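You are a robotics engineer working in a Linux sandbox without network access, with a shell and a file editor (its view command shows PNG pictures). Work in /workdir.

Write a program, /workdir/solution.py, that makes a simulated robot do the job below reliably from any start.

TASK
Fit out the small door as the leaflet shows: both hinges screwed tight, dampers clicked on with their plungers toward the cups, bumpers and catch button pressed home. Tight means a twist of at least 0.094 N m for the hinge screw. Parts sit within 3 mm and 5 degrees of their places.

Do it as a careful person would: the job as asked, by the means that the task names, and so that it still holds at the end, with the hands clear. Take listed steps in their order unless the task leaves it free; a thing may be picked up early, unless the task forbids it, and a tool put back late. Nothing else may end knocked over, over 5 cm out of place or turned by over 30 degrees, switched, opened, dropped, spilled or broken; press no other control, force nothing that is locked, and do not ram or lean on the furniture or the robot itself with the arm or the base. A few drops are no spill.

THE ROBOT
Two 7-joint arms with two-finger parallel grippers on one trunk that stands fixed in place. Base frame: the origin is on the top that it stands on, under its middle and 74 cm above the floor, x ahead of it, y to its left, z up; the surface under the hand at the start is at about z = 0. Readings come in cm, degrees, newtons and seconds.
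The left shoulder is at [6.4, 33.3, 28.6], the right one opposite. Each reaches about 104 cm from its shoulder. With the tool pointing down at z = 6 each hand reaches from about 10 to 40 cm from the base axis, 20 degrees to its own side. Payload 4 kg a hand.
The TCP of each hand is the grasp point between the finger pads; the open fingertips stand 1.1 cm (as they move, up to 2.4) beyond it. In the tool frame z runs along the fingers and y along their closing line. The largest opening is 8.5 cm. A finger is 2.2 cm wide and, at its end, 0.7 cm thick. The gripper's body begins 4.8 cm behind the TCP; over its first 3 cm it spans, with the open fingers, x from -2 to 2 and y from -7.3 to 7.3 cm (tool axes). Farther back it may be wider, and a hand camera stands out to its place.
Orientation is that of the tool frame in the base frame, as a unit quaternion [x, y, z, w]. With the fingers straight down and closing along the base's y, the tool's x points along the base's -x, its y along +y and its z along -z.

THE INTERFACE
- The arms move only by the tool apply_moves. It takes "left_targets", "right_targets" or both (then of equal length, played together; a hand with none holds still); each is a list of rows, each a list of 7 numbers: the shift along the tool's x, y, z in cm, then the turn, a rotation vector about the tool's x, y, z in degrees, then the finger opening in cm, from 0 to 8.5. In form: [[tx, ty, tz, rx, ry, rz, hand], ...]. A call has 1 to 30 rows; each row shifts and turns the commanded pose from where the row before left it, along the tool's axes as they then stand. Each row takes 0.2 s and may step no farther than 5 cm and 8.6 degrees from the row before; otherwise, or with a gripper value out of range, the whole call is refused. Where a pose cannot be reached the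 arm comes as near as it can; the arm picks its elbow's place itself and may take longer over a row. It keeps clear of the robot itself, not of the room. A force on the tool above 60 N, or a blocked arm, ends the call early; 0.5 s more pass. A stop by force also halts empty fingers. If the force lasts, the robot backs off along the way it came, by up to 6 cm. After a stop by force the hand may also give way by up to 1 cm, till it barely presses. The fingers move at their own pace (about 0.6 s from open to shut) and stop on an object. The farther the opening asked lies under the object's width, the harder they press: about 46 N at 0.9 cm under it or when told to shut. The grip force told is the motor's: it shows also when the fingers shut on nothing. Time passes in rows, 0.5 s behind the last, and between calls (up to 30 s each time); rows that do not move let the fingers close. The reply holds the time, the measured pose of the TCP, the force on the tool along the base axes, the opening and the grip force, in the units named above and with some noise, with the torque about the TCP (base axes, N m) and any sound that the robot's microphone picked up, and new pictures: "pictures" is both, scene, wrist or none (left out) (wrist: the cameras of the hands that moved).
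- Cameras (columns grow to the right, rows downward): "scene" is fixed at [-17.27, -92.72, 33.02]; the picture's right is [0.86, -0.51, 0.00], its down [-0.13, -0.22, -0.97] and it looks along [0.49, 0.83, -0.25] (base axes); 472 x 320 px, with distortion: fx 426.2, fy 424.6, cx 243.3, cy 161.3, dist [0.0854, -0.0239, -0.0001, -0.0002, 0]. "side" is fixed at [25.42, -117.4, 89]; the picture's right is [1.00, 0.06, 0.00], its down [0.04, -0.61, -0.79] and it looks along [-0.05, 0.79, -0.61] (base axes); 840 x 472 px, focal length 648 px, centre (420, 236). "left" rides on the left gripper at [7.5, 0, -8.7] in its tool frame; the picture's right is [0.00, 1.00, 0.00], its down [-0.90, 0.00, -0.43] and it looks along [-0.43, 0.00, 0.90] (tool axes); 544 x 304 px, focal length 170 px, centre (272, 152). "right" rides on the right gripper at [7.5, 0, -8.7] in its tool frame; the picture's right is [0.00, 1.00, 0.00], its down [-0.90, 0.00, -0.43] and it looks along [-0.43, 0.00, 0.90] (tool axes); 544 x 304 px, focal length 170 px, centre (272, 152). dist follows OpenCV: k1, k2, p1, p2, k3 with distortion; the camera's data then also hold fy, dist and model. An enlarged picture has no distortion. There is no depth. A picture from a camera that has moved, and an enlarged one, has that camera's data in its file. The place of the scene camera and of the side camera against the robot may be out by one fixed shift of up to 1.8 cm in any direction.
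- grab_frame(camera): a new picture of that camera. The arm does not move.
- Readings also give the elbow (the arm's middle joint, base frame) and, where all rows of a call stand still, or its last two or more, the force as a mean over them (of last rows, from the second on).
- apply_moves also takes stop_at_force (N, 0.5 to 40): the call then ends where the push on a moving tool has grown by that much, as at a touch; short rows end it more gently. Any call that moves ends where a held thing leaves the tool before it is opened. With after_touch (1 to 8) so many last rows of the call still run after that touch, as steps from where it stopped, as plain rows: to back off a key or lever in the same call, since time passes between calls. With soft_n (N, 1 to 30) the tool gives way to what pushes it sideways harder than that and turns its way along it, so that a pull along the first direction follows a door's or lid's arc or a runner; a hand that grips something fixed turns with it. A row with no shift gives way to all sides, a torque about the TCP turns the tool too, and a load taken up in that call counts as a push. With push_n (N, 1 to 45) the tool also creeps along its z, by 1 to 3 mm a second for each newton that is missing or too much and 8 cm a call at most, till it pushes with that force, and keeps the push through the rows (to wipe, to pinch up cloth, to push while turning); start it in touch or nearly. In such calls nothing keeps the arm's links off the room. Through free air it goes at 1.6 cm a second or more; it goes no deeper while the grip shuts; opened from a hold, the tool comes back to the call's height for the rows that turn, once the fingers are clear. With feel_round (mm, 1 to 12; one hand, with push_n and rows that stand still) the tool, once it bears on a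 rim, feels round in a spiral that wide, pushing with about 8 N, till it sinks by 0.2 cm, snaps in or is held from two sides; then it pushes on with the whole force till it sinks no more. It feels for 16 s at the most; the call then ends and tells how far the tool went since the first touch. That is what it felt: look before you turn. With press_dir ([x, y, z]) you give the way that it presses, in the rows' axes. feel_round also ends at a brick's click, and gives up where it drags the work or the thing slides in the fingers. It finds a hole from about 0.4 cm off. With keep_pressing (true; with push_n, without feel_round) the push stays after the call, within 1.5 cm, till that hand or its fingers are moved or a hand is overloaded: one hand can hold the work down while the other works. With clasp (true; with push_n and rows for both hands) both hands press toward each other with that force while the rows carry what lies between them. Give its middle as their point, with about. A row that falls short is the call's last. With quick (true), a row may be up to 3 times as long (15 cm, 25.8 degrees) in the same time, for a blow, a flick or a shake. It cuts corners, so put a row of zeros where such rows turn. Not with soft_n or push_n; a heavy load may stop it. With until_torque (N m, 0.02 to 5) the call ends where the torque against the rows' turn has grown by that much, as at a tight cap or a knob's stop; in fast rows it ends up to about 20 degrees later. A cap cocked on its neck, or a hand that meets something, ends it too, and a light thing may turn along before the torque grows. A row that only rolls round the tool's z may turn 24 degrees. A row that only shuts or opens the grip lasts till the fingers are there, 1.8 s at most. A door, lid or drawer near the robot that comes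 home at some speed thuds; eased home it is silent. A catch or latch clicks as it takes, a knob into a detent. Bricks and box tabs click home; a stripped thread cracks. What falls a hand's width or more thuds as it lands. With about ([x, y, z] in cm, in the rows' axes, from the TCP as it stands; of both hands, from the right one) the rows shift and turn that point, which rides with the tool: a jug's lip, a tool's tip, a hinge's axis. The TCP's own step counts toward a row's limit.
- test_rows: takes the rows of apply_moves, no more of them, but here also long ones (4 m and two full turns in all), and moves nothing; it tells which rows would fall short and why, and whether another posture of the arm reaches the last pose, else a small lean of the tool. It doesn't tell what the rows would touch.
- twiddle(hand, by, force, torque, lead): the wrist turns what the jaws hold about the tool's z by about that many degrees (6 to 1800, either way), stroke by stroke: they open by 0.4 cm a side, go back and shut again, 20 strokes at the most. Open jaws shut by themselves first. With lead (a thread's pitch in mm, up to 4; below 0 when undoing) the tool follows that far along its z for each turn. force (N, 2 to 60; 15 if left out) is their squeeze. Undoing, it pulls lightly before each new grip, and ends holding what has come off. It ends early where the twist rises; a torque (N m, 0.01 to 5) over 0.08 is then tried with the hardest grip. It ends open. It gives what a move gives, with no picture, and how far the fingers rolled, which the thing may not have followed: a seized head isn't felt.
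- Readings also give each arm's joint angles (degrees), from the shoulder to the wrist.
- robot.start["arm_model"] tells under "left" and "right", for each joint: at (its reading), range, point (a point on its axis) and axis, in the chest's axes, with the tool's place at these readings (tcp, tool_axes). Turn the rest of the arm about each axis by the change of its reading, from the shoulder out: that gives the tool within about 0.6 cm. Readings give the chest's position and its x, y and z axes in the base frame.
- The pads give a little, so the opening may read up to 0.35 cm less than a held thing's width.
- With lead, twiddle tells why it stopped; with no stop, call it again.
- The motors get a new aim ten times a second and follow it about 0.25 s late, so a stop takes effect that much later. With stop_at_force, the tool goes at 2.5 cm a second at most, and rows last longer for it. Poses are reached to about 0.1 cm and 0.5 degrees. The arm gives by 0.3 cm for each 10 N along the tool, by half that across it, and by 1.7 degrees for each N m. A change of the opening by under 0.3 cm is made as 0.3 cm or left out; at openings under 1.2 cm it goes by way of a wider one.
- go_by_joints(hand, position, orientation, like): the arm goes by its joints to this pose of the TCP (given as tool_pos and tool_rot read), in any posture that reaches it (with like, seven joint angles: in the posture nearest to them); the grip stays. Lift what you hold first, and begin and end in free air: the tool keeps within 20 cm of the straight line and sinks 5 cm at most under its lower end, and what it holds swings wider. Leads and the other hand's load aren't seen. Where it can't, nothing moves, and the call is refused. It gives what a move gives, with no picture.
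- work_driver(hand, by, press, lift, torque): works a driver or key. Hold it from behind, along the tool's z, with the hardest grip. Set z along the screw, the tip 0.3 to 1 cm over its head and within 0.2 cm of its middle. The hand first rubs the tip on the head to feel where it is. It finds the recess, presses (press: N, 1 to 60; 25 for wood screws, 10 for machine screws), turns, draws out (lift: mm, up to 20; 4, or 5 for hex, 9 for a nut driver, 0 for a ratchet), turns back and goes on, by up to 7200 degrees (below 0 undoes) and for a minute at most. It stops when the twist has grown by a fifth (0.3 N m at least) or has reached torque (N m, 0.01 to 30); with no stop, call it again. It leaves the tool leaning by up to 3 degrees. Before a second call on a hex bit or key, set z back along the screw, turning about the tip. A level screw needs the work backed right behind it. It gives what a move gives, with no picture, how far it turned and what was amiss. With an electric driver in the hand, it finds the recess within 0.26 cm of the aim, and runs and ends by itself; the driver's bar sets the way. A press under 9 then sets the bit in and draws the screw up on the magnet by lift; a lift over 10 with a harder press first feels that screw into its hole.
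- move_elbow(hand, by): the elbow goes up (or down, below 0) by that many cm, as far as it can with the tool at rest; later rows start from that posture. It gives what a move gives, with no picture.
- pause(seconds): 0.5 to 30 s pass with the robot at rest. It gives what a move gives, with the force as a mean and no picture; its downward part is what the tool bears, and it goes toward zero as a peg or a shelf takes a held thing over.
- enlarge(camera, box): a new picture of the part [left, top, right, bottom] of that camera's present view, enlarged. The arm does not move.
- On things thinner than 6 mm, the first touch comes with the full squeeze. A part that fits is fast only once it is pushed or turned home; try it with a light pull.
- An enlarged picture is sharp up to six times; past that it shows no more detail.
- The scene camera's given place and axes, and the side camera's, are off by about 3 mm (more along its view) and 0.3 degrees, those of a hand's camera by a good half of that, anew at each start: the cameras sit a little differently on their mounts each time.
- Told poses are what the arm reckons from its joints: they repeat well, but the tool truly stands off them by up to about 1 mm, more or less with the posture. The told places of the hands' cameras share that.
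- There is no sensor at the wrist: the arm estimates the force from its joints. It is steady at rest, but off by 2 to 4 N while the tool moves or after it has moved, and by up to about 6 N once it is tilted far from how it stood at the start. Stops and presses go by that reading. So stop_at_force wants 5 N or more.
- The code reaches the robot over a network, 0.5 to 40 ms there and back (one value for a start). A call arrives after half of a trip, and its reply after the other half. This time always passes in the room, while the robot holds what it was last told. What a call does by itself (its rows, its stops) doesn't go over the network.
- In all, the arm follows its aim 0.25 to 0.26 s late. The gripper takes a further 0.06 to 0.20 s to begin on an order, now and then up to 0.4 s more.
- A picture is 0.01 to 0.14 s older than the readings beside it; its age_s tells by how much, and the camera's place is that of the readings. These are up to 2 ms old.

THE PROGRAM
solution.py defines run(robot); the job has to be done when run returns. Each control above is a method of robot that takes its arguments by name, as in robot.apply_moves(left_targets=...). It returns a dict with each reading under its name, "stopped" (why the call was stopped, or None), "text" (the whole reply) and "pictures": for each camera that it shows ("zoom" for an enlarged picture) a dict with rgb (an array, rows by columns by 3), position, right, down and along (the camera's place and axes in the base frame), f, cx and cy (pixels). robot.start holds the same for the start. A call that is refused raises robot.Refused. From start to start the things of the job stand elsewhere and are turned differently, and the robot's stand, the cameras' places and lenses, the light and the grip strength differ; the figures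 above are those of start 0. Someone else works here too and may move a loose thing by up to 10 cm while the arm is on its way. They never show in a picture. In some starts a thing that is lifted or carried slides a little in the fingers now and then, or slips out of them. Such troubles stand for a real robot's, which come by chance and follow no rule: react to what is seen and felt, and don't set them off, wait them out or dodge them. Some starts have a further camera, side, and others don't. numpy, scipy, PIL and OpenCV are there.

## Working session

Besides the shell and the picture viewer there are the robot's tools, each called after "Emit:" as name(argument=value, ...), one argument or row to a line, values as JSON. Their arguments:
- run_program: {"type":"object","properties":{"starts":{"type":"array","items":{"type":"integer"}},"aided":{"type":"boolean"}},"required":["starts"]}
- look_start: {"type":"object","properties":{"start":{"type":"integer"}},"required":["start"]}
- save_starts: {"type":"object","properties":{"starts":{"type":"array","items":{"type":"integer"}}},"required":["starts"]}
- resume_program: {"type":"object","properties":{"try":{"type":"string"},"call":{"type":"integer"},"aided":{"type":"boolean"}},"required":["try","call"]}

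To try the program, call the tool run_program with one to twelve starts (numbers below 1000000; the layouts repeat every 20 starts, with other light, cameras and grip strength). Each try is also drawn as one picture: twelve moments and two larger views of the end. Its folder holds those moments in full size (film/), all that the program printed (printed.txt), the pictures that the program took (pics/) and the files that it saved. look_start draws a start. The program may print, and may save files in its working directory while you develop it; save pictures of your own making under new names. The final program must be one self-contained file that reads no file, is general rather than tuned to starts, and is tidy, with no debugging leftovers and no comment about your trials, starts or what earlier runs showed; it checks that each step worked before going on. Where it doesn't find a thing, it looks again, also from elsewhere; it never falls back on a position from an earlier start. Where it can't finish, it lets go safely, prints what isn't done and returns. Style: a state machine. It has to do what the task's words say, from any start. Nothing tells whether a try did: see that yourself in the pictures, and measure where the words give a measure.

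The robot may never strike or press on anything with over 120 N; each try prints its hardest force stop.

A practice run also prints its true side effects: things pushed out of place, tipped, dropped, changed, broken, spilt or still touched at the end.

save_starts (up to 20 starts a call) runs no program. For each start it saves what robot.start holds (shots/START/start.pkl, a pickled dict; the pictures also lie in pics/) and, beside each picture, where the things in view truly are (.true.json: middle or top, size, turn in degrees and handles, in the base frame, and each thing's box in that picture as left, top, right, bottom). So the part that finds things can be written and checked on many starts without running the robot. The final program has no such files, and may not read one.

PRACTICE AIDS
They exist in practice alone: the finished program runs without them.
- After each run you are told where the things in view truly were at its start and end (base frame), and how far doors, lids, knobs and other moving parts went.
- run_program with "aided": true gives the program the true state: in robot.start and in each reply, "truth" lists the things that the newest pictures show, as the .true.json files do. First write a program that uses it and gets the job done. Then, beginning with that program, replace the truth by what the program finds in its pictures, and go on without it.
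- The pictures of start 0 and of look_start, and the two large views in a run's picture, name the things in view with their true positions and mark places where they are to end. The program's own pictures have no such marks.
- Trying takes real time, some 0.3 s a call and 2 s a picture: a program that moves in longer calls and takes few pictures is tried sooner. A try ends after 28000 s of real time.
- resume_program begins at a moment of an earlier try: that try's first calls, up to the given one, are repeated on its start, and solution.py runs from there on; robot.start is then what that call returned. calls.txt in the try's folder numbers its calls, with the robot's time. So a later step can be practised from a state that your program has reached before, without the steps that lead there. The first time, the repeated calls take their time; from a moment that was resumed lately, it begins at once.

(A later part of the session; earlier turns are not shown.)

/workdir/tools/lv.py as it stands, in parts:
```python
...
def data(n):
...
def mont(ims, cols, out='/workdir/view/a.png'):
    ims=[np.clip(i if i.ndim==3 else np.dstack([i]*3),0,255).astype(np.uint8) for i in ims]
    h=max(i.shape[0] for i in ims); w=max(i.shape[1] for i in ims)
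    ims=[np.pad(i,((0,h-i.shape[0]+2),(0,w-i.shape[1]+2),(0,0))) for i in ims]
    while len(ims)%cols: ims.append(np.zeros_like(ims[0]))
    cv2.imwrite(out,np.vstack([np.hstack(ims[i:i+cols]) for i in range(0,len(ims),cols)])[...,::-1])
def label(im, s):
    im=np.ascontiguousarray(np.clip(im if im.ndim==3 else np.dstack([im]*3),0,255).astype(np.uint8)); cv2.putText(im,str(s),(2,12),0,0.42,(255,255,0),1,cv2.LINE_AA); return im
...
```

```bash
cd /workdir; cat tools/lv.py tools/mock.py; cat /tmp/t8.py; cat tools/e8.py; ls runs view
```

```text
import pickle, numpy as np, cv2, glob, sys
exec(''.join(open(f).read() for f in sorted(glob.glob('/workdir/src/[a-h]_*.py'))))
np.set_printoptions(precision=2, suppress=True, linewidth=160)
def load(f):
    d = pickle.load(open(f,'rb')); v = View.__new__(View); v.white=np.zeros(2,np.float32); v.__dict__.update(d)
    for k in ('told','camera','tool'): setattr(v,k,Pose(*d[k]))
    if not hasattr(v,'rgb'): v.rgb = cv2.imread(f[:-4]+'.png')[...,::-1].copy()
    return v
def tri(*obs):
    A=np.zeros((3,3)); b=np.zeros(3)
    for v,p in obs:
        r=unit(v.rays(np.array(p,float))); M=np.eye(3)-np.outer(r,r); A+=M; b+=M@v.camera.pos
    return np.linalg.solve(A,b)
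def data(n):
    d = glob.glob(f'/workdir/runs/01[5-7]_start{n+20}')[0]; o = pickle.load(open(d+'/out.pkl','rb'))
    T = o['truth']
    sys.path.insert(0,'/workdir/tools'); import os; os.chdir('/workdir'); from truth import things
    for t in things(n):
        if not any(x['name']==t['name'] and np.linalg.norm(np.array(x['centre'])-t['centre'])<0.5 for x in T): T.append(t)
    whites={}
    def white(arm):
        if arm not in whites:
            v=load(f'{d}/c{arm[0].upper()}0.pkl'); v.rgb=v.rgb.astype(np.float32); dd=Pose(o[arm][2],rot_z(o[arm][3]))
            whites[arm]=np.median(v.tones[v.cover([dd.at(corners((-13,13),(-5,8),(0,)))])&v.unhidden],0)[1:]
        return whites[arm]
    def view(name):
        v = load(f'{d}/{name}.pkl'); arm = 'right' if name[0]=='R' or name[:2]=='cR' else 'left'
        if arm in o: v.camera = v.told @ Pose(*o[arm][:2])
        v.rgb = v.rgb.astype(np.float32); v.white=white(arm)
        return v
    return o, (lambda name: [t for t in T if t['name'].startswith(name) and 'size' in t]), view
def mont(ims, cols, out='/workdir/view/a.png'):
    ims=[np.clip(i if i.ndim==3 else np.dstack([i]*3),0,255).astype(np.uint8) for i in ims]
    h=max(i.shape[0] for i in ims); w=max(i.shape[1] for i in ims)
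    ims=[np.pad(i,((0,h-i.shape[0]+2),(0,w-i.shape[1]+2),(0,0))) for i in ims]
    while len(ims)%cols: ims.append(np.zeros_like(ims[0]))
    cv2.imwrite(out,np.vstack([np.hstack(ims[i:i+cols]) for i in range(0,len(ims),cols)])[...,::-1])
def label(im, s):
    im=np.ascontiguousarray(np.clip(im if im.ndim==3 else np.dstack([im]*3),0,255).astype(np.uint8)); cv2.putText(im,str(s),(2,12),0,0.42,(255,255,0),1,cv2.LINE_AA); return im
def draw(view, bodies, around=None, size=None, scale=3, base=None):
    im = np.clip(view.rgb if base is None else np.dstack([base*100+128]*3),0,255)
    if around is None: lo=np.zeros(2,int); hi=np.array(im.shape[1::-1])
    else:
        c=view.pixels(np.array(around,float)); r=size*view.scale(np.array(around,float)); lo=np.round(c-r).astype(int); hi=np.round(c+r).astype(int)
        scale = scale/(hi[0]-lo[0]) if scale>20 else scale
    M=np.array([[scale,0,-lo[0]*scale],[0,scale,-lo[1]*scale]],float)
    out=cv2.warpAffine(im,M,tuple(np.round((hi-lo)*scale).astype(int)),flags=cv2.INTER_CUBIC).clip(0,255).astype(np.uint8)
    for b,col in zip(bodies,[(0,255,0),(255,0,0),(0,200,255),(255,0,255)]*9):
        p=b.solid.edges(b.pose.local(view.camera.pos))[0]
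        for q in (view.pixels(b.pose.at(p))-lo)*scale: cv2.circle(out,tuple(np.round(np.clip(q,-9999,9999)*8).astype(int)),5,col,-1,cv2.LINE_AA,3)
    return out
def hinge_truth(t):
    rot = rot_z(t['yaw']-90) @ rot_y(t['tilt'])
    return Pose(np.array(t['centre']) - rot @ [3.45,0,0.12], rot)
def P(t,z,dy=0): return Pose([*t['centre'][:2],z],rot_z(t['yaw']+dy))
def scene(n):
    o,T,view=data(n); door=Body(DOOR,P(T('small door')[0],1.9))
    v=view('R4'); e=find_driver(v,DRIVER,DRIVER_TOP,green,(38,-30),25); h=find_driver(v,HAND_DRIVER,HAND_DRIVER_TOP,orange,(38,-30),25)
    if h is None: h=Pose(np.r_[T('cross')[0]['centre'][:2],19.6])
    b=find_block([v,view('R1')],e,h); sb=Body(SCREW_BOARD,find_board(view('R1'),SCREW_BOARD,(25,-28),30,[door]))
    col=Solid(rounds=[(0,0,0,4.9,30,4.9)],step=5)
    known=[Body(BLOCK,b),Body(DRIVER,e),Body(HAND_DRIVER,h),Body(col,Pose([6.4,-33.3,0]))]
    return o,T,view,[door,sb],known
exec(open('/workdir/tools/lv.py').read())
exec(''.join(open(f).read() for f in sorted(glob.glob('/workdir/src/[i-y]_*.py'))))
class Mock:
    def __init__(s,n): s.start=pickle.load(open(f'/workdir/shots/{n}/start.pkl','rb'))
    def test_rows(s,**k): return {'text':'ok'}
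def put(h,pose,joints=None):
    if joints is None: joints=h.kin.posture([pose])[0][0,0]
    h.reply=dict(h.reply); h.reply[h.name+'_joint angles']=joints; h.reply[h.name+'_tool_pos']=pose.pos; h.reply[h.name+'_tool_rot']=Rotation.from_matrix(pose.rot).as_quat()
    h.reply[h.name+'_elbow']=h.kin.posture([pose])[2][0]; h.goal=pose
exec(open('/workdir/tools/mock.py').read())
import time
def world(n):
    o,T,view,g,known=scene(n); B=Handler(Mock(n)); th=B.things
    th['door'],th['screw board']=g; th['block']=known[0]; th['driver']=Body(DRIVER_ZONE,Pose(known[1].pose.pos,known[0].pose.rot)); th['hand driver']=Body(HAND_DRIVER_ZONE,Pose(known[2].pose.pos,known[0].pose.rot))
    th['leaflet']=Body(LEAFLET_ZONE,find_leaflet(view('R4'),(50,0),40,[g[0]]) or find_leaflet(view('L1'),(50,0),40,[g[0]]) or Pose([90,0,0]))
    th['hinge board']=Body(HINGE_BOARD,find_board(view('L1'),HINGE_BOARD,(30,28),30,[g[0]]) or find_board(view('L2'),HINGE_BOARD,(30,28),30,[g[0]]))
    for h in B.hands: put(h,h.home)
    lo=B.room.loose
    for t in T('soft'): 
        p=hinge_truth(t); lo.append(Hinge(p,ground_at(p.pos,B.room.grounds)))
    for t in T('clip'): lo.append(Damper(Pose([*t['centre'][:2],4.7],rot_z(t['yaw']+90)),2.2))
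    for peg,nm in ((SCREW,'hinge screw'),(BUMPER,'push-in'),(BUTTON,'catch')):
        for t in T(nm):
            c=np.array(t['centre'])
            if c[2]>2: lo.append(Part(peg,Pose([*c[:2],2.2+peg.stands]),0.0,2.2)); continue
            tilt=min(peg.rests,key=lambda r:abs(r-t['tilt'])); 
            ev=[(v,unlike_ground(v,v.scale(c),g,known)) for v in map(view,('R1','R2','R3'))]
            poses=[peg.lying(c*[1,1,0],tilt,y) for y in range(0,360,10 if tilt%180 else 360)]
            poses=[p.shifted((c-p.at([0,0,(peg.top-peg.tip)/2]))*[1,1,0]) for p in poses]
            p=max(poses,key=lambda p:sum(e[v.cover(Body(peg.solid,p).blocks)].sum() for v,e in ev))
            lo.append(Part(peg,p,tilt,0.0))
    return B
if __name__=='__main__':
  for n in map(int,sys.argv[1:]):
    B=world(n); door=B.things['door'].pose; out=[]; t0=time.time()
    for th in B.room.loose:
        if isinstance(th,Part):
            holes={SCREW:SCREW_HOLES,BUMPER:BUMPER_HOLES,BUTTON:[BUTTON_HOLE]}[th.peg]
            sets=[[Pose(door.at(holes[0])+UP*(th.peg.tip-0.3*(th.peg is not SCREW)),rot_z(y)) for y in range(0,360,20)]]
        else:
            sets=[[door@Pose(HINGE_SEATS[k]+[0,0,.25],rot_z(-90))@(Pose([4.9,0,2.9],rot_z(180)) if th.name=='damper' else Pose([0,0,0]))] for k in (0,1)]
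        r=[]
        for seats in sets:
            w=next(B.ways_to_take(th,seats),None)
            if w is None: r.append('NONE'); continue
            h,gr=w; p=th.pose@gr.tool
            r.append(f"{h.name[0].upper()}{'FPM'[gr.use]}{'*%.0f'%gr.cost if gr.use==MOVE and gr.cost>=2 else ''}-{np.linalg.norm(lean_and_yaw(p.rot)[0]):.0f}/{h.access([p],gr.opening,th.ground,[th])[0]:.1f}")
        out.append(f"{th.name[:2]}{int(th.tilt) if isinstance(th,Part) else ''}:"+','.join(r))
    print(n,' '.join(out),f'{time.time()-t0:.0f}s',flush=True)

def steps(A, Q, dzs, limit):
    for dz in dzs:
        A.line(Q.raised(dz), stride=0.1); print('   ', round(dz,2), A.pose.pos-Q.pos, A.force, 'CLICK' if A.heard('click') else '')
        if A.force[2] > limit or A.heard('click'): break

def run(robot):
    L, R, EL, ER, dl, dr = setup17(robot)
    R.opening = 0.0; L.opening = 4.0
    print(R.reading('wrist_torque'), R.force)
    for a in (-1,-1,-1):
        R.line(R.goal @ Pose([0,0,0], rot_z(a))); print(R.reading('wrist_torque'), R.force)
    for k in range(3):
        R.line(R.goal.backed(0.4), stride=0.2); print(R.force); tsay(robot,'small')
    rot = aim(-176); G = Pose([42.76,-35.58,20.3], rot)
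    go(R, R.goal.raised(8), G.raised(9), G.raised(7.0))
    R.line(G, stride=1, stop_at_force=12); say(R,'back'); R.grip(6); R.line(R.goal.raised(8)); tsay(robot,'elec')
    go(R, Pose([30,-45,32], rot))
    go(L, EL.station([50,-20,5], 22, aim(0, 50), 10)); L.rest(); keep('leaf', EL.frame([0,0],1)); keep('leafz', EL.look([49,-25,4.5],4))
    go(L, L.goal.raised(6), Pose([30,10,25], aim(0)))
    d = near_truth(robot.grab_frame(camera='side'), 'small door', np.zeros(3)); print(d)
    go(L, EL.station(dl.pos, 28, aim(0), 10)); L.rest(); v = EL.look(dl.at(DOOR_HOLES), 1.5); keep('door', v)
    h = find_holes(v, dl.pos[2], dl.pos, 19); a, b = pair_up(dl.at(DOOR_HOLES), h, 1.0); print(a)
    dl2 = fit_flat(DOOR_HOLES[a], h[b]); print(dl2.pos, dl2.yaw); dr = dr @ (dl.inverse() @ dl2); dl = dl2
    D = Pose([25.2,18.9,3.7], rot_z(-11)) @ Pose([-0.67,0,0.4])
    Gd = Pose([0,0,2.37-0.35], aim(0))
    go(L, (D@Gd).raised(8), (D@Gd).raised(2.5)); go(L, D@Gd); L.grip(0.5); say(L,'gripped'); L.line((D@Gd).raised(3), stride=0.5); say(L,'lifted')
    S = dl @ Pose(HINGE_SEATS[1]+[0,0,0.25], rot_z(-90)) @ Pose([4.9,0,1.53+0.6], rot_z(180))
    go(L, (D@Gd).raised(8), (S@Gd).raised(8), (S@Gd).raised(1.5)); L.rest(); keep('d_over', EL.look(S.pos, 3))
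    steps(L, S@Gd, np.arange(1.0,-1.6,-0.2), 35); say(L,'pressed'); keep('d_in', EL.look(S.pos, 3))
    L.line(L.goal.raised(0.3)); L.grip(4); L.line(L.goal.raised(4)); tsay(robot,'clip'); tsay(robot,'soft'); L.rest(); keep('d_free', EL.look(S.pos, 3))
    go(L, L.goal.raised(8), Pose([32,25,25], aim(0)))
    for name, s, hole, head in (('push', [28.5,-39.3,2.3], dr.at(BUMPER_HOLES[1]), 0.7), ('catch', [28.5,-44.3,2.3], dr.at(BUTTON_HOLE), 0.6)):
        s = np.array(s); h, pitch = lean_for(R, s+[0,0,2.5]); print(h, pitch)
        rot = aim(h, pitch); top = np.array([s[0], s[1], 2.4+head]); grip = np.array([0,0,2.4-0.5])
        P = Pose(top - rot@grip, rot); R.opening = 3.0
        go(R, P.raised(25), P.backed(3)); go(R, P); R.grip(0.0); R.line(P.raised(2.5), stride=0.5); say(R,'lifted')
        Q = Pose(hole+[0,0,head+0.9]-rot@grip, rot)
        go(R, P.raised(25), Q.raised(25), Q.raised(0.4)); R.rest(); keep(f'{name}_over', ER.look(hole+[0,0,0.8], 1.5))
        steps(R, Q, np.arange(0.1,-1.0,-0.1), 6)
        keep(f'{name}_in', ER.look(hole+[0,0,0.8], 1.5))
        R.line(R.goal.raised(0.15)); R.grip(3); R.line(R.goal.raised(3)); R.rest(); keep(f'{name}_free', ER.look(hole+[0,0,0.8], 1.5)); tsay(robot,name)
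        R.grip(0); Q = Pose(hole+[0,0,head+2.4], aim(h)); go(R, Q.raised(1.3))
        steps(R, Q, np.arange(0.8,-1.4,-0.2), 40)
        R.line(R.goal.raised(3)); tsay(robot,name); R.opening = 3.0
        go(R, R.goal.raised(22))
runs:
002_start1
003_start1
004_start1
005_start0
006_start17
007_start17
008_start2
008_start3
008_start4
009_start17
010_start17
011_start17
012_start17
013_start17
014_start17
015_start20
015_start21
016_start22
016_start23
016_start24
016_start25
016_start26
016_start27
016_start28
016_start29
016_start30
017_start31
017_start32
017_start33
017_start34
017_start35
017_start36
017_start37
017_start38
017_start39
018_start11
019_start11
020_start11
021_start11
022_start40
022_start41
022_start44
022_start49
022_start52
022_start53
022_start54
022_start55
022_start57
022_start59
023_start44
024_start40
024_start54
024_start55

view:
a.png
side0.png
side1.png
```

View /workdir/start0/pics/000_side.png

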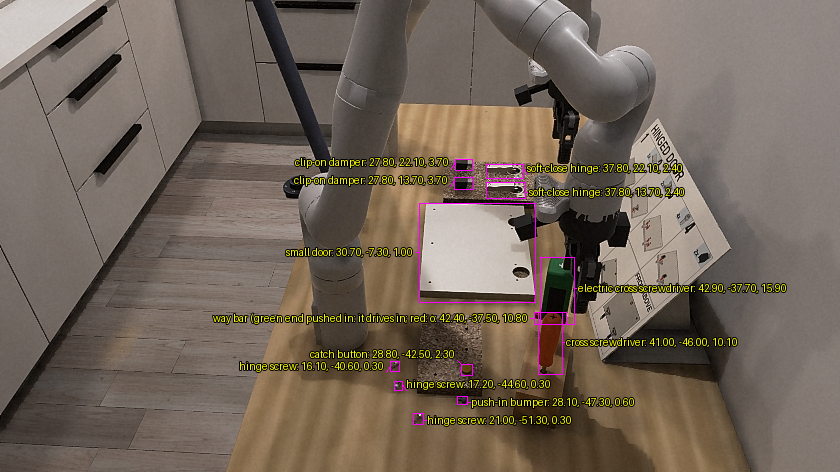

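```bash
cd /workdir; timeout 560 python3 /tmp/t8.py 0 1 2 3 4 5 6 7 8 9 > /tmp/o1.txt & cd /workdir; timeout 560 python3 /tmp/t8.py 10 11 12 13 14 15 16 17 18 19 > /tmp/o2.txt; wait; cat /tmp/o1.txt /tmp/o2.txt; sed -n 1,60p runs/024_start40/printed.txt | cut -c1-200 | head -30
```

```text
0 hi:LF-3/2.0,LF-3/2.0 hi:LF-3/2.0,LF-3/2.0 da:RF-0/2.0,RF-0/2.0 da:LF-0/2.0,LF-0/2.0 sc0:RF-20/2.0 sc80:RM-10/2.0 sc80:LM-10/0.4 sc80:RM-40/1.2 bu90:RM*3-0/0.6 bu90:LM*3-15/0.4 ca0:RF-0/1.7 5s
1 hi:LF-8/0.3,LF-8/0.3 hi:LF-3/2.0,LF-3/2.0 da:LF-10/2.0,LF-10/2.0 da:LF-10/2.0,LF-10/2.0 sc80:RM-20/0.2 sc80:LM-30/0.5 sc80:RM-30/0.7 sc80:LM-10/0.2 bu90:RM*3-15/0.3 bu90:RM*3-0/0.5 ca52:LM*6-21/0.5 8s
2 hi:LF-3/2.0,LF-3/2.0 hi:LF-3/2.0,LF-3/2.0 da:LF-0/2.0,LF-0/2.0 da:LF-0/2.0,LF-0/2.0 sc80:LM-10/1.0 sc80:RM-20/1.4 sc80:LM-10/0.6 sc80:LM*2-0/0.2 bu90:RM*3-0/0.3 bu0:RF-10/1.5 ca0:RF-10/1.8 5s
3 hi:LF-3/2.0,LF-3/2.0 hi:LF-3/2.0,LF-3/2.0 da:LF-10/2.0,LF-10/2.0 da:LF-10/2.0,LF-10/2.0 sc80:LM-10/0.7 sc80:LP-0/0.1 sc80:LM-10/1.0 sc80:LM*2-5/0.5 bu90:RM*3-0/0.6 bu0:RF-10/2.0 ca0:RF-10/1.8 5s
4 hi:LF-7/2.0,LF-17/2.0 hi:LF-7/2.0,LF-17/2.0 da:RF-0/0.6,RF-0/0.6 da:RF-0/2.0,RF-0/2.0 sc80:LM-10/1.2 sc80:LP-0/0.3 sc80:LM*3-20/0.6 sc80:LM*2-5/0.6 bu90:LM*4-13/0.3 bu90:LM-10/0.5 ca180:LM*3-5/0.4 6s
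5 hi:LF-3/0.2,LF-3/0.2 hi:LF-3/2.0,LF-3/2.0 da:LF-10/2.0,LF-10/2.0 da:RF-0/2.0,RF-0/2.0 sc80:LM-10/1.2 sc80:LM*2-5/0.6 sc80:RM-30/1.1 sc80:LP-0/0.7 bu90:RM*3-0/0.4 bu90:LM*3-0/0.9 ca180:RP-10/1.0 7s
6 hi:LF-3/2.0,LF-3/2.0 hi:LF-3/2.0,LF-3/2.0 da:RF-10/2.0,RF-0/2.0 da:LF-10/2.0,LF-10/2.0 sc80:LM*4-13/0.1 sc80:LM-10/0.3 sc80:LM*3-5/0.7 sc80:LM-30/1.8 bu0:RF-0/2.0 bu90:RM*4-8/0.1 ca180:RP-0/1.0 6s
7 hi:LF-3/2.0,LF-3/2.0 hi:LF-3/2.0,LF-3/2.0 da:LF-10/2.0,LF-10/2.0 da:LF-10/2.0,LF-10/2.0 sc80:LM-10/0.8 sc80:RM-50/0.3 sc80:RM*4-17/0.8 sc80:LM-10/1.2 bu90:RM*4-17/0.2 bu90:RM*3-5/0.3 ca0:RF-10/1.7 6s
8 hi:LF-17/2.0,LF-3/2.0 hi:LF-7/2.0,LF-3/2.0 da:RF-0/2.0,LF-10/2.0 da:LF-0/2.0,LF-0/2.0 sc80:RM-40/0.4 sc80:LM*4-8/0.3 sc80:LM-10/1.5 sc80:LM-10/0.3 bu90:RM*3-0/0.4 bu90:RM*3-15/1.0 ca0:RF-10/1.6 6s
9 hi:LF-3/2.0,LF-3/2.0 hi:LF-3/2.0,LF-3/2.0 da:LF-10/2.0,LF-10/2.0 da:LF-0/2.0,LF-0/2.0 sc80:LM-10/0.2 sc80:RM-20/2.0 sc80:LM-10/0.5 sc80:RM-30/2.0 bu90:LM*3-0/0.6 bu0:RF-10/1.9 ca52:LM*3-10/0.4 6s
10 hi:LF-7/2.0,LF-7/2.0 hi:LF-3/0.2,LF-7/0.2 da:LF-20/2.0,LF-20/2.0 da:RF-10/2.0,RF-10/2.0 sc80:LM-10/0.8 sc80:LM-10/0.2 sc80:LM-20/1.1 sc80:LM*2-10/1.2 bu90:LM*3-0/0.5 bu0:LF-0/1.6 ca180:LP-0/1.6 6s
11 hi:LF-7/2.0,LF-7/2.0 hi:LF-3/2.0,LF-3/2.0 da:RF-0/2.0,RF-0/2.0 da:RF-0/2.0,RF-0/2.0 sc0:LF-0/1.7 sc80:RM-40/1.1 sc80:RM-40/1.6 sc80:LM*3-10/1.0 bu90:LM-20/0.0 bu90:LM*2-5/0.4 ca180:LM*2-20/-0.1 7s
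12 hi:LF-1/0.2,LF-1/0.2 hi:LF-3/2.0,LF-3/2.0 da:LF-10/2.0,LF-10/2.0 da:RF-0/2.0,RF-0/2.0 sc80:LM-10/1.2 sc80:LM-10/0.4 sc0:RF-20/2.0 sc80:LM-10/0.6 bu0:RF-0/2.0 bu67:LM*3-15/0.7 ca0:RF-10/2.0 4s
13 hi:LF-7/2.0,LF-7/2.0 hi:LF-7/2.0,LF-7/2.0 da:RF-0/1.2,RF-0/1.2 da:RF-0/2.0,RF-0/2.0 sc0:RF-20/1.5 sc0:RF-20/1.9 sc80:LM-10/0.5 sc80:LM-20/0.8 bu0:RF-10/1.6 bu0:LF-0/1.7 ca52:LF-10/0.4 3s
14 hi:LF-3/2.0,LF-3/2.0 hi:LF-3/2.0,LF-3/2.0 da:LF-10/2.0,LF-10/2.0 da:LF-0/2.0,LF-0/2.0 sc80:RM-30/0.9 sc80:RM-10/2.0 sc80:LM-10/0.5 sc80:LM-10/0.8 bu90:RM*3-5/0.3 bu180:LM*3-10/-0.1 ca52:LM*5-21/-0.1 7s
15 hi:LF-7/2.0,LF-7/2.0 hi:LF-7/2.0,LF-7/2.0 da:LF-20/2.0,NONE da:RF-0/2.0,RF-0/2.0 sc80:LM-30/0.5 sc80:LM-20/0.5 sc80:LM-10/1.0 sc0:LF-20/2.0 bu90:LM*3-0/1.3 bu0:LF-10/1.6 ca180:LM*3-10/0.3 6s
16 hi:LF-3/2.0,LF-3/2.0 hi:LF-3/2.0,LF-3/2.0 da:LF-0/2.0,LF-0/2.0 da:LF-0/2.0,LF-0/2.0 sc80:LM*3-5/0.5 sc80:LM-0/0.1 sc80:RM-30/0.5 sc80:RM-50/0.5 bu0:RF-0/2.0 bu0:RF-10/2.0 ca180:LP-0/0.7 4s
17 hi:LF-3/2.0,LF-3/2.0 hi:LF-3/2.0,LF-3/2.0 da:LF-10/2.0,LF-10/2.0 da:RF-0/2.0,LF-10/2.0 sc80:LM*2-10/0.7 sc0:RF-20/1.8 sc80:RM-10/1.9 sc0:RF-20/1.3 bu0:RF-10/2.0 bu90:LM*4-0/0.3 ca0:RF-0/2.0 5s
18 hi:LF-1/0.2,LF-1/0.2 hi:LF-3/2.0,LF-3/2.0 da:RF-0/2.0,RF-0/2.0 da:LF-0/2.0,LF-0/2.0 sc80:RM-30/1.3 sc80:LM*2-10/1.2 sc80:LM*2-5/0.8 sc80:RM-20/0.5 bu0:RF-10/0.7 bu90:RM*4-9/0.1 ca180:RP-0/1.8 6s
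19 hi:LF-1/0.2,LF-1/0.2 hi:LF-3/2.0,LF-3/2.0 da:RF-0/2.0,RF-0/2.0 da:LF-0/2.0,LF-0/2.0 sc80:RM-30/1.0 sc80:LM-10/1.2 sc80:RM*3-21/0.5 sc80:RM-10/0.9 bu0:LF-0/2.0 bu90:RM*3-0/0.5 ca180:RM*3-5/-0.1 4s
```

```bash
cd /workdir; ls runs/009_start17 runs/010_start17 runs/013_start17 runs/014_start17 | grep -v pkl | tr '\n' ' '; cat tools/e4.py tools/e5.py; cat runs/009_start17/printed.txt | cut -c1-220 | head -60
```

```text
runs/009_start17: calls.txt film film.png h0_free.png h0_in.png h0_over.png h1_free.png h1_in.png h1_over.png pics printed.txt s0_free.png s0_held.png s0_hover.png s0_in.png s0_over.png s1_free.png s1_held.png s1_hover.png s1_in.png s1_over.png solution.py  runs/010_start17: calls.txt drv_hover.png drv_over0.png drv_side0.png film film.png pics printed.txt solution.py  runs/013_start17: calls.txt catch_free.png catch_in.png catch_over.png d_free.png d_in.png d_over.png door.png film film.png leaf.png leafz.png pics printed.txt push_free.png push_in.png push_over.png solution.py  runs/014_start17: calls.txt catch_free.png catch_in.png catch_over.png film film.png hand_l.png hand_r.png pics printed.txt push_free.png push_in.png push_over.png solution.py 
def run(robot):
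    L, R = Arm(robot, 'left'), Arm(robot, 'right'); EL, ER = Eye(L), Eye(R)
    print(type(robot.start['truth']), str(robot.start['truth'])[:300])
    d = truth(robot.start, 'small door')[0]
    door = Pose(d['centre'][:2]+[1.9], rot_z(d['yaw']))
    go(R, R.pose.raised(6), Pose([28,-50,32], aim(-180)))
    go(L, L.pose.raised(5))
    dl = calib(L, EL, door, 'L')
    go(L, Pose([30,30,30], aim(90)))
    dr = calib(R, ER, door, 'R')
    go(R, Pose([28,-45,32], aim(-180)))
    for A,dd in ((R,dr),(L,dl)):
        A.grip(0.0)
        P = Pose(dd.pos+[0,0,3.4], aim(heading(dd.pos-A.kin.shoulder)+180))
        go(A, P.raised(26), P); say(A,'above')
        A.line(P.raised(-1.5), stride=0.1, stop_at_force=6); say(A,'touch'); A.rest(); say(A,'rest')
        A.line(P); A.line(P.raised(-0.7))
        A.line(P.raised(-1.5), stride=2, stop_at_force=6); say(A,'touch fast'); A.rest(); say(A,'rest')
        go(A, P.raised(26), Pose([28,A.kin.shoulder[1]*1.2,32], P.rot)); A.grip(8.5)

def run(robot):
    L, R, EL, ER, dl, dr = setup17(robot)
    hs = [hinge_truth(t) for t in truth(robot.start, 'soft-close')]
    screws = [np.array(t['centre']) for t in truth(robot.start, 'hinge screw') if t['tilt'] == 0]
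    go(R, R.pose.raised(6), Pose([34,-50,32], aim(-180)), quick=True)
    for k, h in enumerate(hs):
        G = Pose([3.6, 0, 0.35+2.38], aim(0))     # camera on the cup's side
        L.opening = 3.5
        go(L, (h@G).raised(12), (h@G).raised(3), quick=True)
        go(L, h@G); L.grip(0.5); say(L,'gripped')
        L.line((h@G).backed(3), stride=1)
        seat = dl @ Pose(HINGE_SEATS[k]+[0,0,0.25], rot_z(-90))
        go(L, (h@G).raised(6), (seat@G).raised(6), (seat@G).raised(1.6))
        L.rest(); v = EL.look(seat.at([[0,0,0],[2,0,2]]), 2); keep(f'h{k}_over', v)
        for dz in (1.2,0.9,0.6,0.3,0.0,-0.2):
            L.line((seat@G).raised(dz), stride=0.2); print('   ', dz, L.pose.pos-(seat@G).pos, L.force)
        keep(f'h{k}_in', EL.look(seat.at([[0,0,0],[2,0,0]]), 2))
        L.grip(3.0); L.line(L.goal.raised(3)); L.rest()
        keep(f'h{k}_free', EL.look(seat.at([[0,0,0],[2,0,0]]), 2)); tsay(robot,'s')
        go(L, L.goal.raised(8))
    go(L, Pose([32,30,30], aim(90)), quick=True)
    for k, s in enumerate(screws):
        h, pitch = lean_for(R, s+[0,0,2.5]); print(h, pitch)
        rot = aim(h, pitch); head = np.array([s[0], s[1], 2.85]); grip = np.array([0.5,0,2.4-0.25])
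        P = Pose(head - rot@grip, rot)
        R.opening = 2.2
        go(R, P.backed(22), P.backed(3)); R.rest(); keep(f's{k}_hover', ER.look(s, 1.5))
        go(R, P); R.grip(0.0); R.line(P.raised(2.5), stride=0.5); say(R,'lifted')
        keep(f's{k}_held', ER.look(R.pose.at([0,0,2.8]), 1.5))
        hole = dr.at(SCREW_HOLES[2+k]); rot = aim(dr.yaw-90, pitch)
        Q = Pose(hole+[0,0,0.25+1.45]-rot@grip, rot)
        go(R, P.raised(6), Q.raised(6), Q.raised(0.4)); R.rest(); keep(f's{k}_over', ER.look(hole+[0,0,0.8], 1.5))
        for dz in (0.0,-0.2,-0.4,-0.6,-0.8,-1.0):
            R.line(Q.raised(dz), stride=0.1); print('   ', dz, R.pose.pos-Q.pos, R.force)
            if R.force[2] > 7: break
        keep(f's{k}_in', ER.look(hole+[0,0,0.8], 1.5))
        R.line(R.goal.raised(0.15)); R.grip(1.8); R.line(R.goal.raised(3)); R.rest(); keep(f's{k}_free', ER.look(hole+[0,0,0.8], 1.5)); tsay(robot,'hinge screw')
        go(R, R.goal.raised(8))
gripped t=9.0 [36.24 25.37  5.03] F [ 0.1 -0.2 -0.3] gap 1.59 
    1.2 [0.01 0.04 1.16] [-0.9 -1.  -0.6]
    0.9 [-0.07 -0.03  1.08] [-1.8 -0.7  3.6]
    0.6 [-0.08 -0.06  0.65] [-2.9 -1.6  0.6]
    0.3 [-0.05 -0.02  0.28] [-2.5 -3.2 -0.2]
    0.0 [-0.06 -0.04  0.03] [-1.2 -1.4  2. ]
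    -0.2 [-0.07 -0.04  0.02] [-1.8  0.4  6.1]
   truth [([31.4, -9.5, 1.0], -93.0, 0), ([20.2, -0.3, 2.1], -93.0, 3), ([35.0, 17.0, 2.4], -101.0, 3)]
gripped t=27.5 [34.71 17.04  5.04] F [-0.2 -1.   1.1] gap 1.59 
    1.2 [ 0.   -0.05  1.12] [-0.5 -1.2 -1. ]
    0.9 [-0.01 -0.01  0.84] [-0.3 -1.2 -1.2]
    0.6 [ 0.   -0.02  0.56] [-0.9 -0.5 -0.1]
    0.3 [-0.02 -0.02  0.27] [-0.7 -0.5 -0.9]
    0.0 [ 0.01 -0.02  0.06] [-1.  -1.1 -0.2]
    -0.2 [ 0.   -0.03  0.05] [-2.1  1.2  5.6]
   truth [([31.4, -9.5, 1.0], -93.0, 0), ([20.2, -0.3, 2.1], -93.0, 3), ([19.2, -17.3, 2.1], -93.0, 3), ([25.7, -39.3, 1.1], -91.0, 0)]
166.01052222391638 16
lifted t=52.3 [ 23.38 -37.36   7.58] F [-1.7  0.1 -0.9] gap 0.87 
    0.0 [-0.04 -0.02  0.07] [-1.5 -0.5  0.9]
    -0.2 [-0.01 -0.03 -0.22] [-0.8 -2.  -2.4]
    -0.4 [-0.02 -0.03 -0.22] [-1.5 -2.2  3. ]
    -0.6 [-0.02 -0.02 -0.23] [-2.  -2.4  9.7]
   truth [([16.7, -34.5, 0.3], -96.0, 80), ([22.9, -15.2, 2.8], -77.0, 0), ([23.2, -41.3, 2.3], -91.0, 0), ([23.7, -51.5, 0.3], -149.0, 80)]
154.21297526969957 14
lifted t=72.3 [ 23.23 -41.3    7.58] F [-1.5 -1.9 -1.3] gap 0.93 
    0.0 [-0.03 -0.03 -0.03] [-1.1 -1.4 -0.6]
    -0.2 [ 0.05 -0.13 -0.21] [-0.4 -0.7 -1.1]
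    -0.4 [ 0.05 -0.14 -0.21] [-1.  -0.7  5.9]
    -0.6 [ 0.05 -0.13 -0.22] [-1.7 -0.8 12.8]
   truth [([16.7, -34.5, 0.3], -96.0, 80), ([23.0, -15.3, 2.8], -77.0, 0), ([22.7, -20.1, 2.7], -70.0, 0), ([23.7, -51.5, 0.3], -149.0, 80)]
```

```bash
cd /workdir; python3 - <<'E'
exec(open('tools/lv.py').read())
f=['009_start17/h0_over','009_start17/h1_free','009_start17/s0_held','009_start17/s0_over','009_start17/s1_in','009_start17/s1_free','010_start17/drv_hover','010_start17/drv_over0','012_start17/drv_done1','013_start17/d_over','013_start17/d_free','014_start17/push_over','014_start17/push_free','014_start17/catch_over','014_start17/catch_free']
import os
ims=[label(cv2.imread(f'runs/{n}.png')[...,::-1],n) for n in f if os.path.exists(f'runs/{n}.png')]
mont(ims,3)
E
```

```text
(no output)
```

View /workdir/view/a.png

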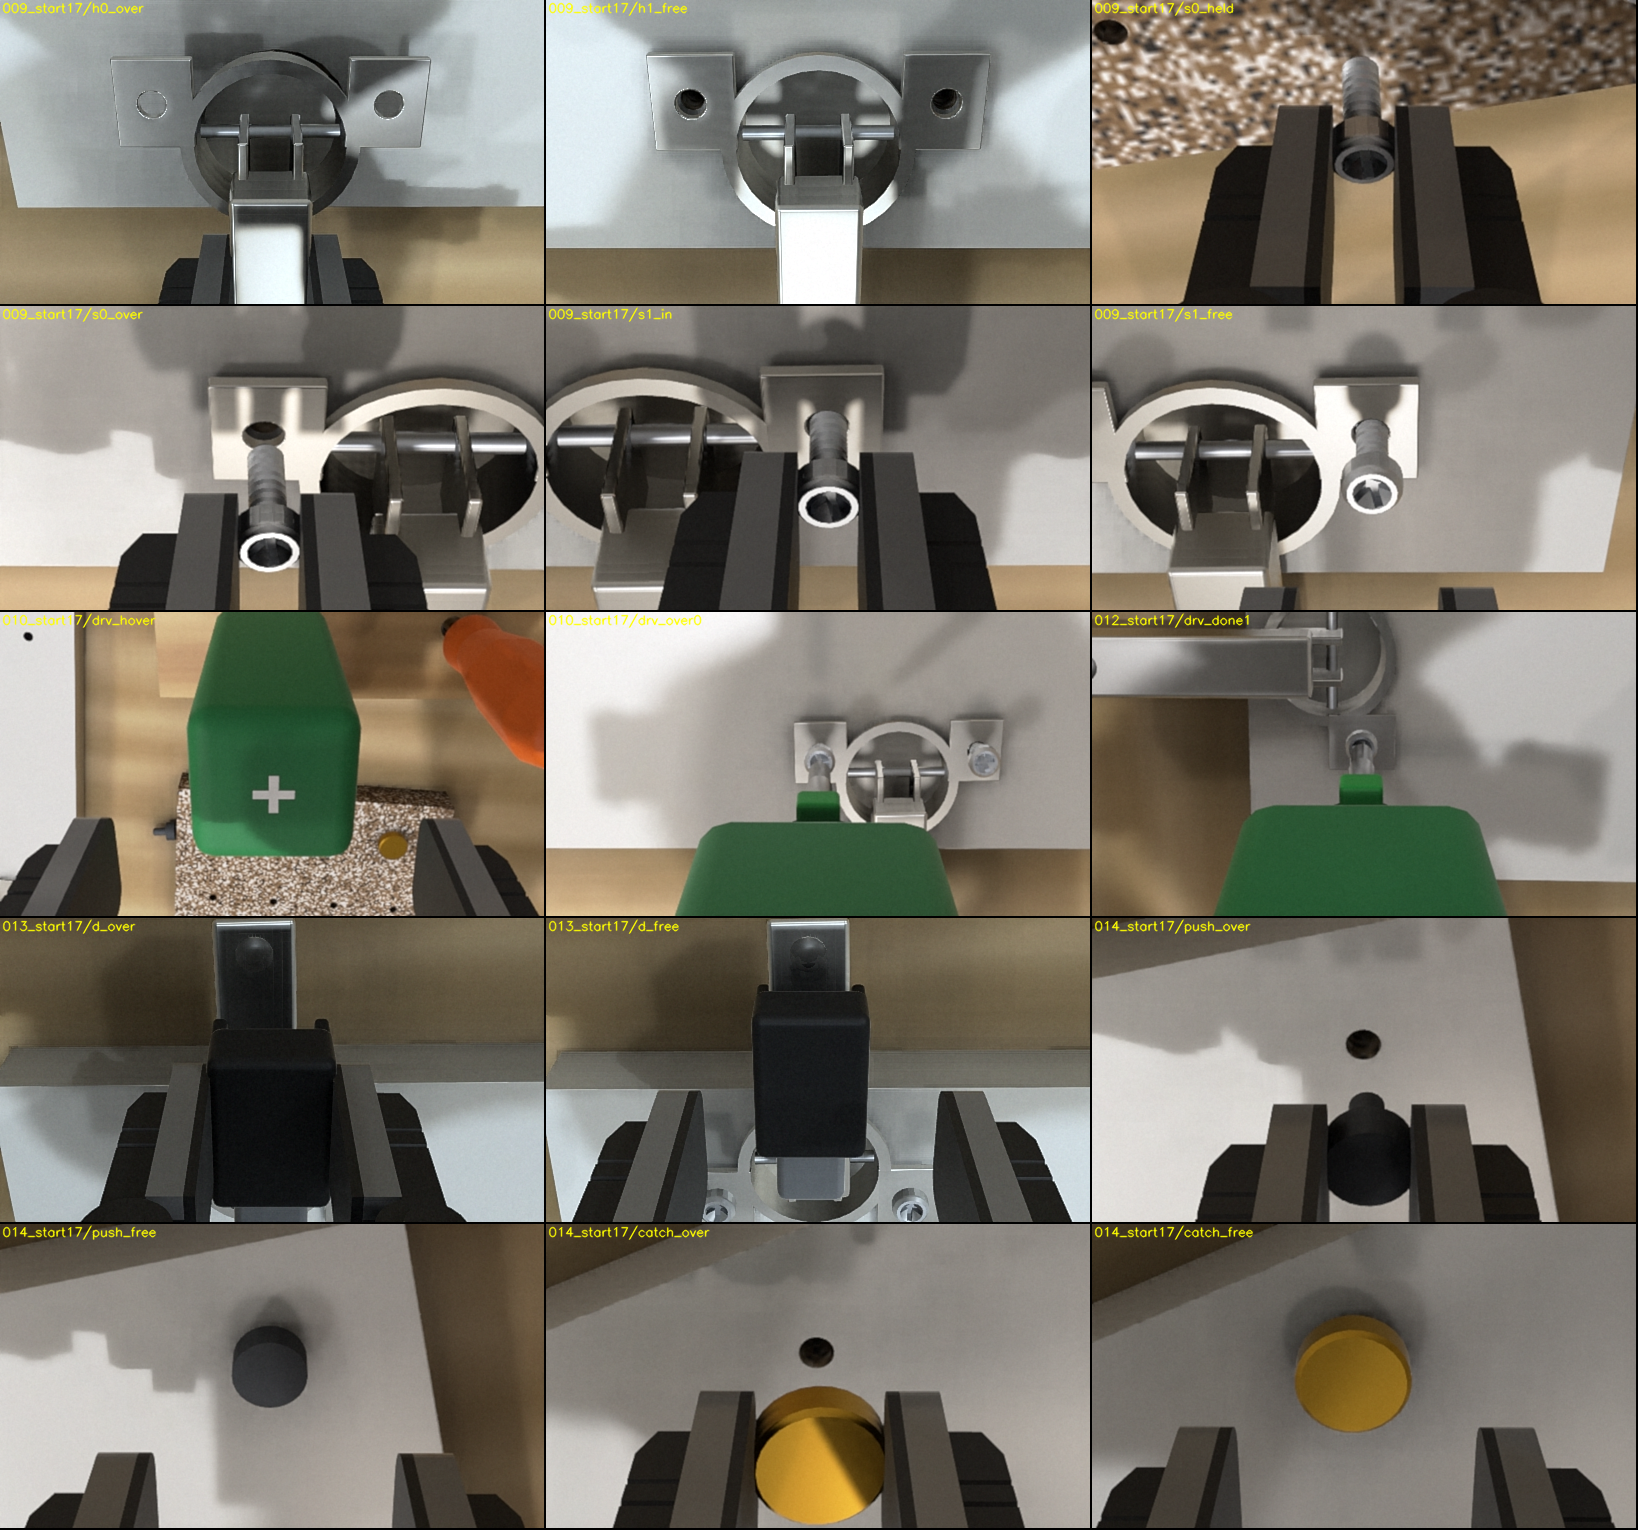

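```bash
cd /workdir; cat tools/e10.py; cat tools/e7.py; sed -n 1,40p runs/012_start17/printed.txt | cut -c1-260; cat runs/024_start40/log.txt | cut -c1-200
```

```text
def run(robot):
    L, R = Arm(robot, 'left'), Arm(robot, 'right'); EL, ER = Eye(L), Eye(R)
    T = []
    def note():
        for c in robot.start['pictures']:
            for t in robot.grab_frame(camera=c).get('truth', []):
                if not any(o['name']==t['name'] and o.get('centre')==t.get('centre') for o in T): T.append(t)
    def up(A, z=32): return Pose(np.r_[A.goal.pos[:2], max(z, A.goal.pos[2])], A.goal.rot)
    def zone(x0,x1,y0,y1): return corners((x0,x1),(y0,y1),(1,))
    go(R, up(R), Pose([27,-44,30], aim(180)), quick=True)
    go(L, up(L), Pose([29,28,30], aim(180)), quick=True)
    R.rest(); keep('R2', ER.look(zone(6,46,-58,-22), 0, 17)); keep('L2', EL.look(zone(14,50,8,46), 0, 17))
    note()
    go(R, Pose([22,-40,30], aim(-90)), quick=True); R.rest(); keep('R3', ER.look(zone(6,46,-56,-20), 0, 17))
    go(R, Pose([27,-22,30], aim(180)), quick=True); R.rest(); keep('R1', ER.look(zone(6,46,-42,-6), 0, 17))
    go(R, Pose([27,-48,32], aim(180)), quick=True)
    go(L, Pose([32,-2,36], aim(-90,-8)), quick=True); L.rest(); keep('L1', EL.look(zone(6,64,-28,24), 0, 10))
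    note()
    d = [t for t in T if t['name']=='small door'][0]; door = Pose([*d['centre'][:2], 1.9], rot_z(d['yaw']))
    out = dict(truth=T, focal=(EL.focal, ER.focal))
    for A, E, tag in ((L, EL, 'cL'), (R, ER, 'cR')):
        views = []; base = heading(door.pos - A.kin.shoulder)
        for k, (dy, pitch) in enumerate([(60, 0), (140, -25), (220, 20), (300, -10)]):
            P = E.station(door.pos, 38, aim(base + dy, pitch), 16)
            go(A, P, quick=True); A.rest(); views.append(E.look(door.at(DOOR_HOLES), 1.0, 13)); keep(f'{tag}{k}', views[-1])
        try:
            E.mount, dd, rms = calibrate(views, door); out[A.name] = (E.mount.pos, E.mount.rot, dd.pos, dd.yaw, rms)
        except Failed as e: print(e)
        if A is L:
            go(L, Pose([30,25,30], aim(180)), quick=True)
            for k, t in enumerate(t for t in T if t['name'].startswith('soft')):
                h = hinge_truth(t); P = Pose(h.at([3.6,0,2.73])+[0,0,9], aim(h.yaw)); L.opening = 3.5
                go(L, P.raised(6), P, quick=True); L.rest(); keep(f'h{k}', EL.look(h.at([[-1,0,0],[8,0,1],[0,3,0],[0,-3,0]]), 1.5))
            go(L, L.goal.raised(8), Pose([27,40,32], aim(180)), quick=True)
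    go(R, Pose([34,-30,30], aim(180)), quick=True); R.rest(); keep('R4', ER.look(corners((32,48),(-48,-18),(0,22)), 0, 0))
    pickle.dump(out, open('out.pkl','wb'))

def run(robot):
    L, R, EL, ER, dl, dr = setup17(robot)
    R.opening = R.gap; L.opening = L.gap
    rot = aim(-176)
    G = Pose([42.72,-35.66,20.3], rot)
    R.opening = 6.0
    go(R, R.goal.raised(14), Pose([34,-30,32],rot), G.raised(7))
    go(R, G); R.grip(0.0); say(R,'gripped')
    R.line(G.raised(9), stride=1.5); say(R,'lifted')
    tip = np.array([0,0,20.3-0.6])
    for k, s in enumerate(([23.0,-15.28,3.67],[22.68,-20.1,3.62])):
        rot = aim(dr.yaw-90+90*k)
        Q = Pose(np.array(s)+[0,0,0.6]-rot@tip, rot)
        go(R, R.goal.raised(1), Q.raised(5), Q); R.rest(); say(R, 'over'); print(R.reading('wrist_torque'))
        keep(f'drv_over{k}', ER.look(s, 2.5))
        R.take(robot.work_driver(hand='right', by=3600, press=(20,10)[k], lift=4, torque=0.3)); say(R,'driven')
        print('   tip', R.pose.at(tip), 'lean', swing(-UP, R.pose.rot[:,2]), R.reading('wrist_torque'))
        keep(f'drv_done{k}', ER.look(s, 2.0))
        R.line(R.goal.backed(2)); tsay(robot,'hinge screw')
    go(R, R.goal.raised(8), G.raised(9), G.raised(7.0)); R.rest(); keep('drv_back', ER.look([42.8,-35.6,7], 3))
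gripped t=90.9 [ 42.76 -35.56  20.27] F [ 1.1 -1.   0.8] gap 4.2 
lifted t=92.8 [ 42.77 -35.57  29.33] F [ 0.7 -2.9 -4.5] gap 4.2 
over t=96.5 [ 23.05 -15.24  24.  ] F [-1.   0.  -1.2] gap 4.2 
[-0.04 -0.14  0.07]
driven t=119.7 [ 22.75 -15.34  21.87] F [ 1.6 -1.5 -6.8] gap 4.2 ['heard: click', 'turned: 0.0', 'stopped: the twist has grown']
   tip [ 22.87 -15.34   2.17] lean [-0.   -0.34  0.  ] [0.24 0.08 0.05]
   truth [([16.7, -34.5, 0.3], -96.0, 80), ([22.9, -15.2, 1.6], 77.0, 0), ([22.6, -20.0, 2.7], -70.0, 0), ([23.7, -51.5, 0.3], -149.0, 80)]
over t=125.0 [ 22.66 -20.04  24.02] F [-0.6 -1.  -2.7] gap 4.2 
[ 0.11 -0.11  0.1 ]
driven t=151.9 [ 22.4  -20.08  21.88] F [ 1.1 -1.3 -7.3] gap 4.2 ['heard: click', 'turned: 0.0', 'stopped: the twist has grown']
   tip [ 22.65 -20.11   2.18] lean [-0.09 -0.73  0.  ] [0.34 0.12 0.22]
   truth [([16.7, -34.5, 0.3], -96.0, 80), ([22.9, -15.1, 3.3], 77.0, 5), ([22.6, -19.9, 3.7], 86.0, 5), ([23.7, -51.5, 0.3], -149.0, 80)]
[33 73s] calib ['v0023', 'v0026', 'v0029', 'v0033'] [ 0.07 -0.03 -0.29] [-0.01  0.19 -0.04] [30.8  -7.24  1.87] 90.56 0.007
[50 104s] calib ['v0037', 'v0042', 'v0046', 'v0050'] [-0.1  -0.    0.01] [-0.01 -0.29  0.9 ] [30.71 -7.31  1.85] 89.52 0.02
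[74 129s] CHECKPOINT survey
```

```bash
cd /workdir; python3 - <<'E'
exec(open('tools/lv.py').read())
import json
for n in range(20):
    o,T,view=data(n)
    e=T('electric')[0]; c=T('cross'); d=T('small door')[0]
    bar=[t for t in o['truth'] if t['name'].startswith('way')]
    if n==0: print(e, bar, d)
    print(n, e['centre'], e['yaw'], e['tilt'], c and c[0]['centre'], bar and np.array(bar[0].get('centre',bar[0].get('top')))-e['centre'], d['centre'], d['yaw'])
E
```

```text
{'name': 'electric cross screwdriver', 'centre': [42.9, -37.7, 15.9], 'size': [4.2, 4.2, 13.4], 'yaw': -104.0, 'tilt': 1, 'foot_top_z': [9.2, 22.6]} [{'name': 'way bar (green end pushed in: it drives in; red: o', 'centre': [42.4, -37.5, 10.8], 'moves': 'slides', 'axis': [-0.97, 0.24, -0.01], 'now': 0.5, 'shut_open': [-0.5, 0.5]}] {'name': 'small door', 'centre': [30.7, -7.3, 1.0], 'size': [30.0, 22.6, 1.9], 'yaw': 90.0, 'tilt': 0, 'foot_top_z': [0.0, 1.9]}
0 [42.9, -37.7, 15.9] -104.0 1 [41.0, -46.0, 10.1] [-0.5  0.2 -5.1] [30.7, -7.3, 1.0] 90.0
1 [41.5, -32.5, 15.9] -72.0 1 [44.3, -40.6, 10.1] [-0.5 -0.1 -5.1] [31.0, -2.8, 1.0] -89.0
2 [42.6, -26.0, 15.9] -85.0 1 [43.4, -34.5, 10.1] [-0.5  0.  -5.1] [28.5, -0.7, 1.0] -96.0
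3 [42.9, -26.6, 15.9] -80.0 1 [44.4, -35.0, 10.1] [-0.5  0.  -5.1] [27.3, -0.6, 1.0] -92.0
4 [34.8, -19.8, 15.9] -93.0 1 [34.5, -28.3, 10.1] [-0.4  0.1 -5.1] [25.7, 5.6, 1.0] -174.0
5 [44.6, -24.4, 15.9] -104.0 1 [42.6, -32.7, 10.1] [-0.4  0.1 -5.1] [36.2, -1.8, 1.0] -90.0
6 [43.0, -27.4, 15.9] -104.0 1 [41.1, -35.7, 10.1] [-0.4  0.2 -5.1] [25.7, -1.2, 1.0] -12.0
7 [42.1, -22.8, 15.9] -101.0 1 [40.6, -31.2, 10.1] [-0.4  0.1 -5.1] [37.6, 1.4, 1.0] -93.0
8 [42.5, -20.1, 15.9] -90.0 1 [42.6, -28.7, 10.1] [-0.5  0.  -5.1] [29.0, 1.4, 1.0] 12.0
9 [40.7, -23.7, 15.9] -77.0 1 [42.7, -32.0, 10.1] [-0.5 -0.1 -5.1] [36.2, 1.0, 1.0] -82.0
10 [38.0, -21.6, 15.9] -105.0 1 [35.8, -29.8, 10.1] [-0.5  0.2 -5.1] [29.2, 1.4, 1.0] 178.0
11 [34.2, -23.4, 15.9] -88.0 1 [34.7, -31.9, 10.1] [-0.4  0.  -5.1] [29.8, 0.5, 1.0] -83.0
12 [43.8, -26.3, 15.9] -104.0 1 [41.9, -34.6, 10.1] [-0.5  0.2 -5.1] [30.3, -3.0, 1.0] 173.0
13 [37.0, -22.0, 15.9] -99.0 1 [35.8, -30.4, 10.1] [-0.4  0.1 -5.1] [32.6, 5.6, 1.0] -93.0
14 [40.2, -26.7, 15.9] -97.0 1 [39.3, -35.2, 10.1] [-0.4  0.1 -5.1] [31.1, -2.2, 1.0] 1.0
15 [35.2, -18.0, 15.9] -97.0 1 [34.2, -26.5, 10.1] [-0.4  0.1 -5.1] [20.2, 5.8, 1.0] 92.0
16 [44.8, -23.5, 15.9] -106.0 1 [42.5, -31.7, 10.1] [-0.4  0.1 -5.1] [33.3, 1.1, 1.0] -90.0
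17 [42.7, -35.7, 15.9] -86.0 1 [43.4, -44.2, 10.1] [-0.5  0.  -5.1] [31.3, -9.5, 1.0] -93.0
18 [39.8, -35.5, 15.9] -81.0 1 [41.2, -43.9, 10.1] [-0.5  0.  -5.1] [32.0, -10.8, 1.0] -153.0
19 [39.3, -35.0, 15.9] -85.0 1 [40.1, -43.5, 10.1] [-0.4  0.  -5.1] [30.1, -12.9, 1.0] -167.0
```

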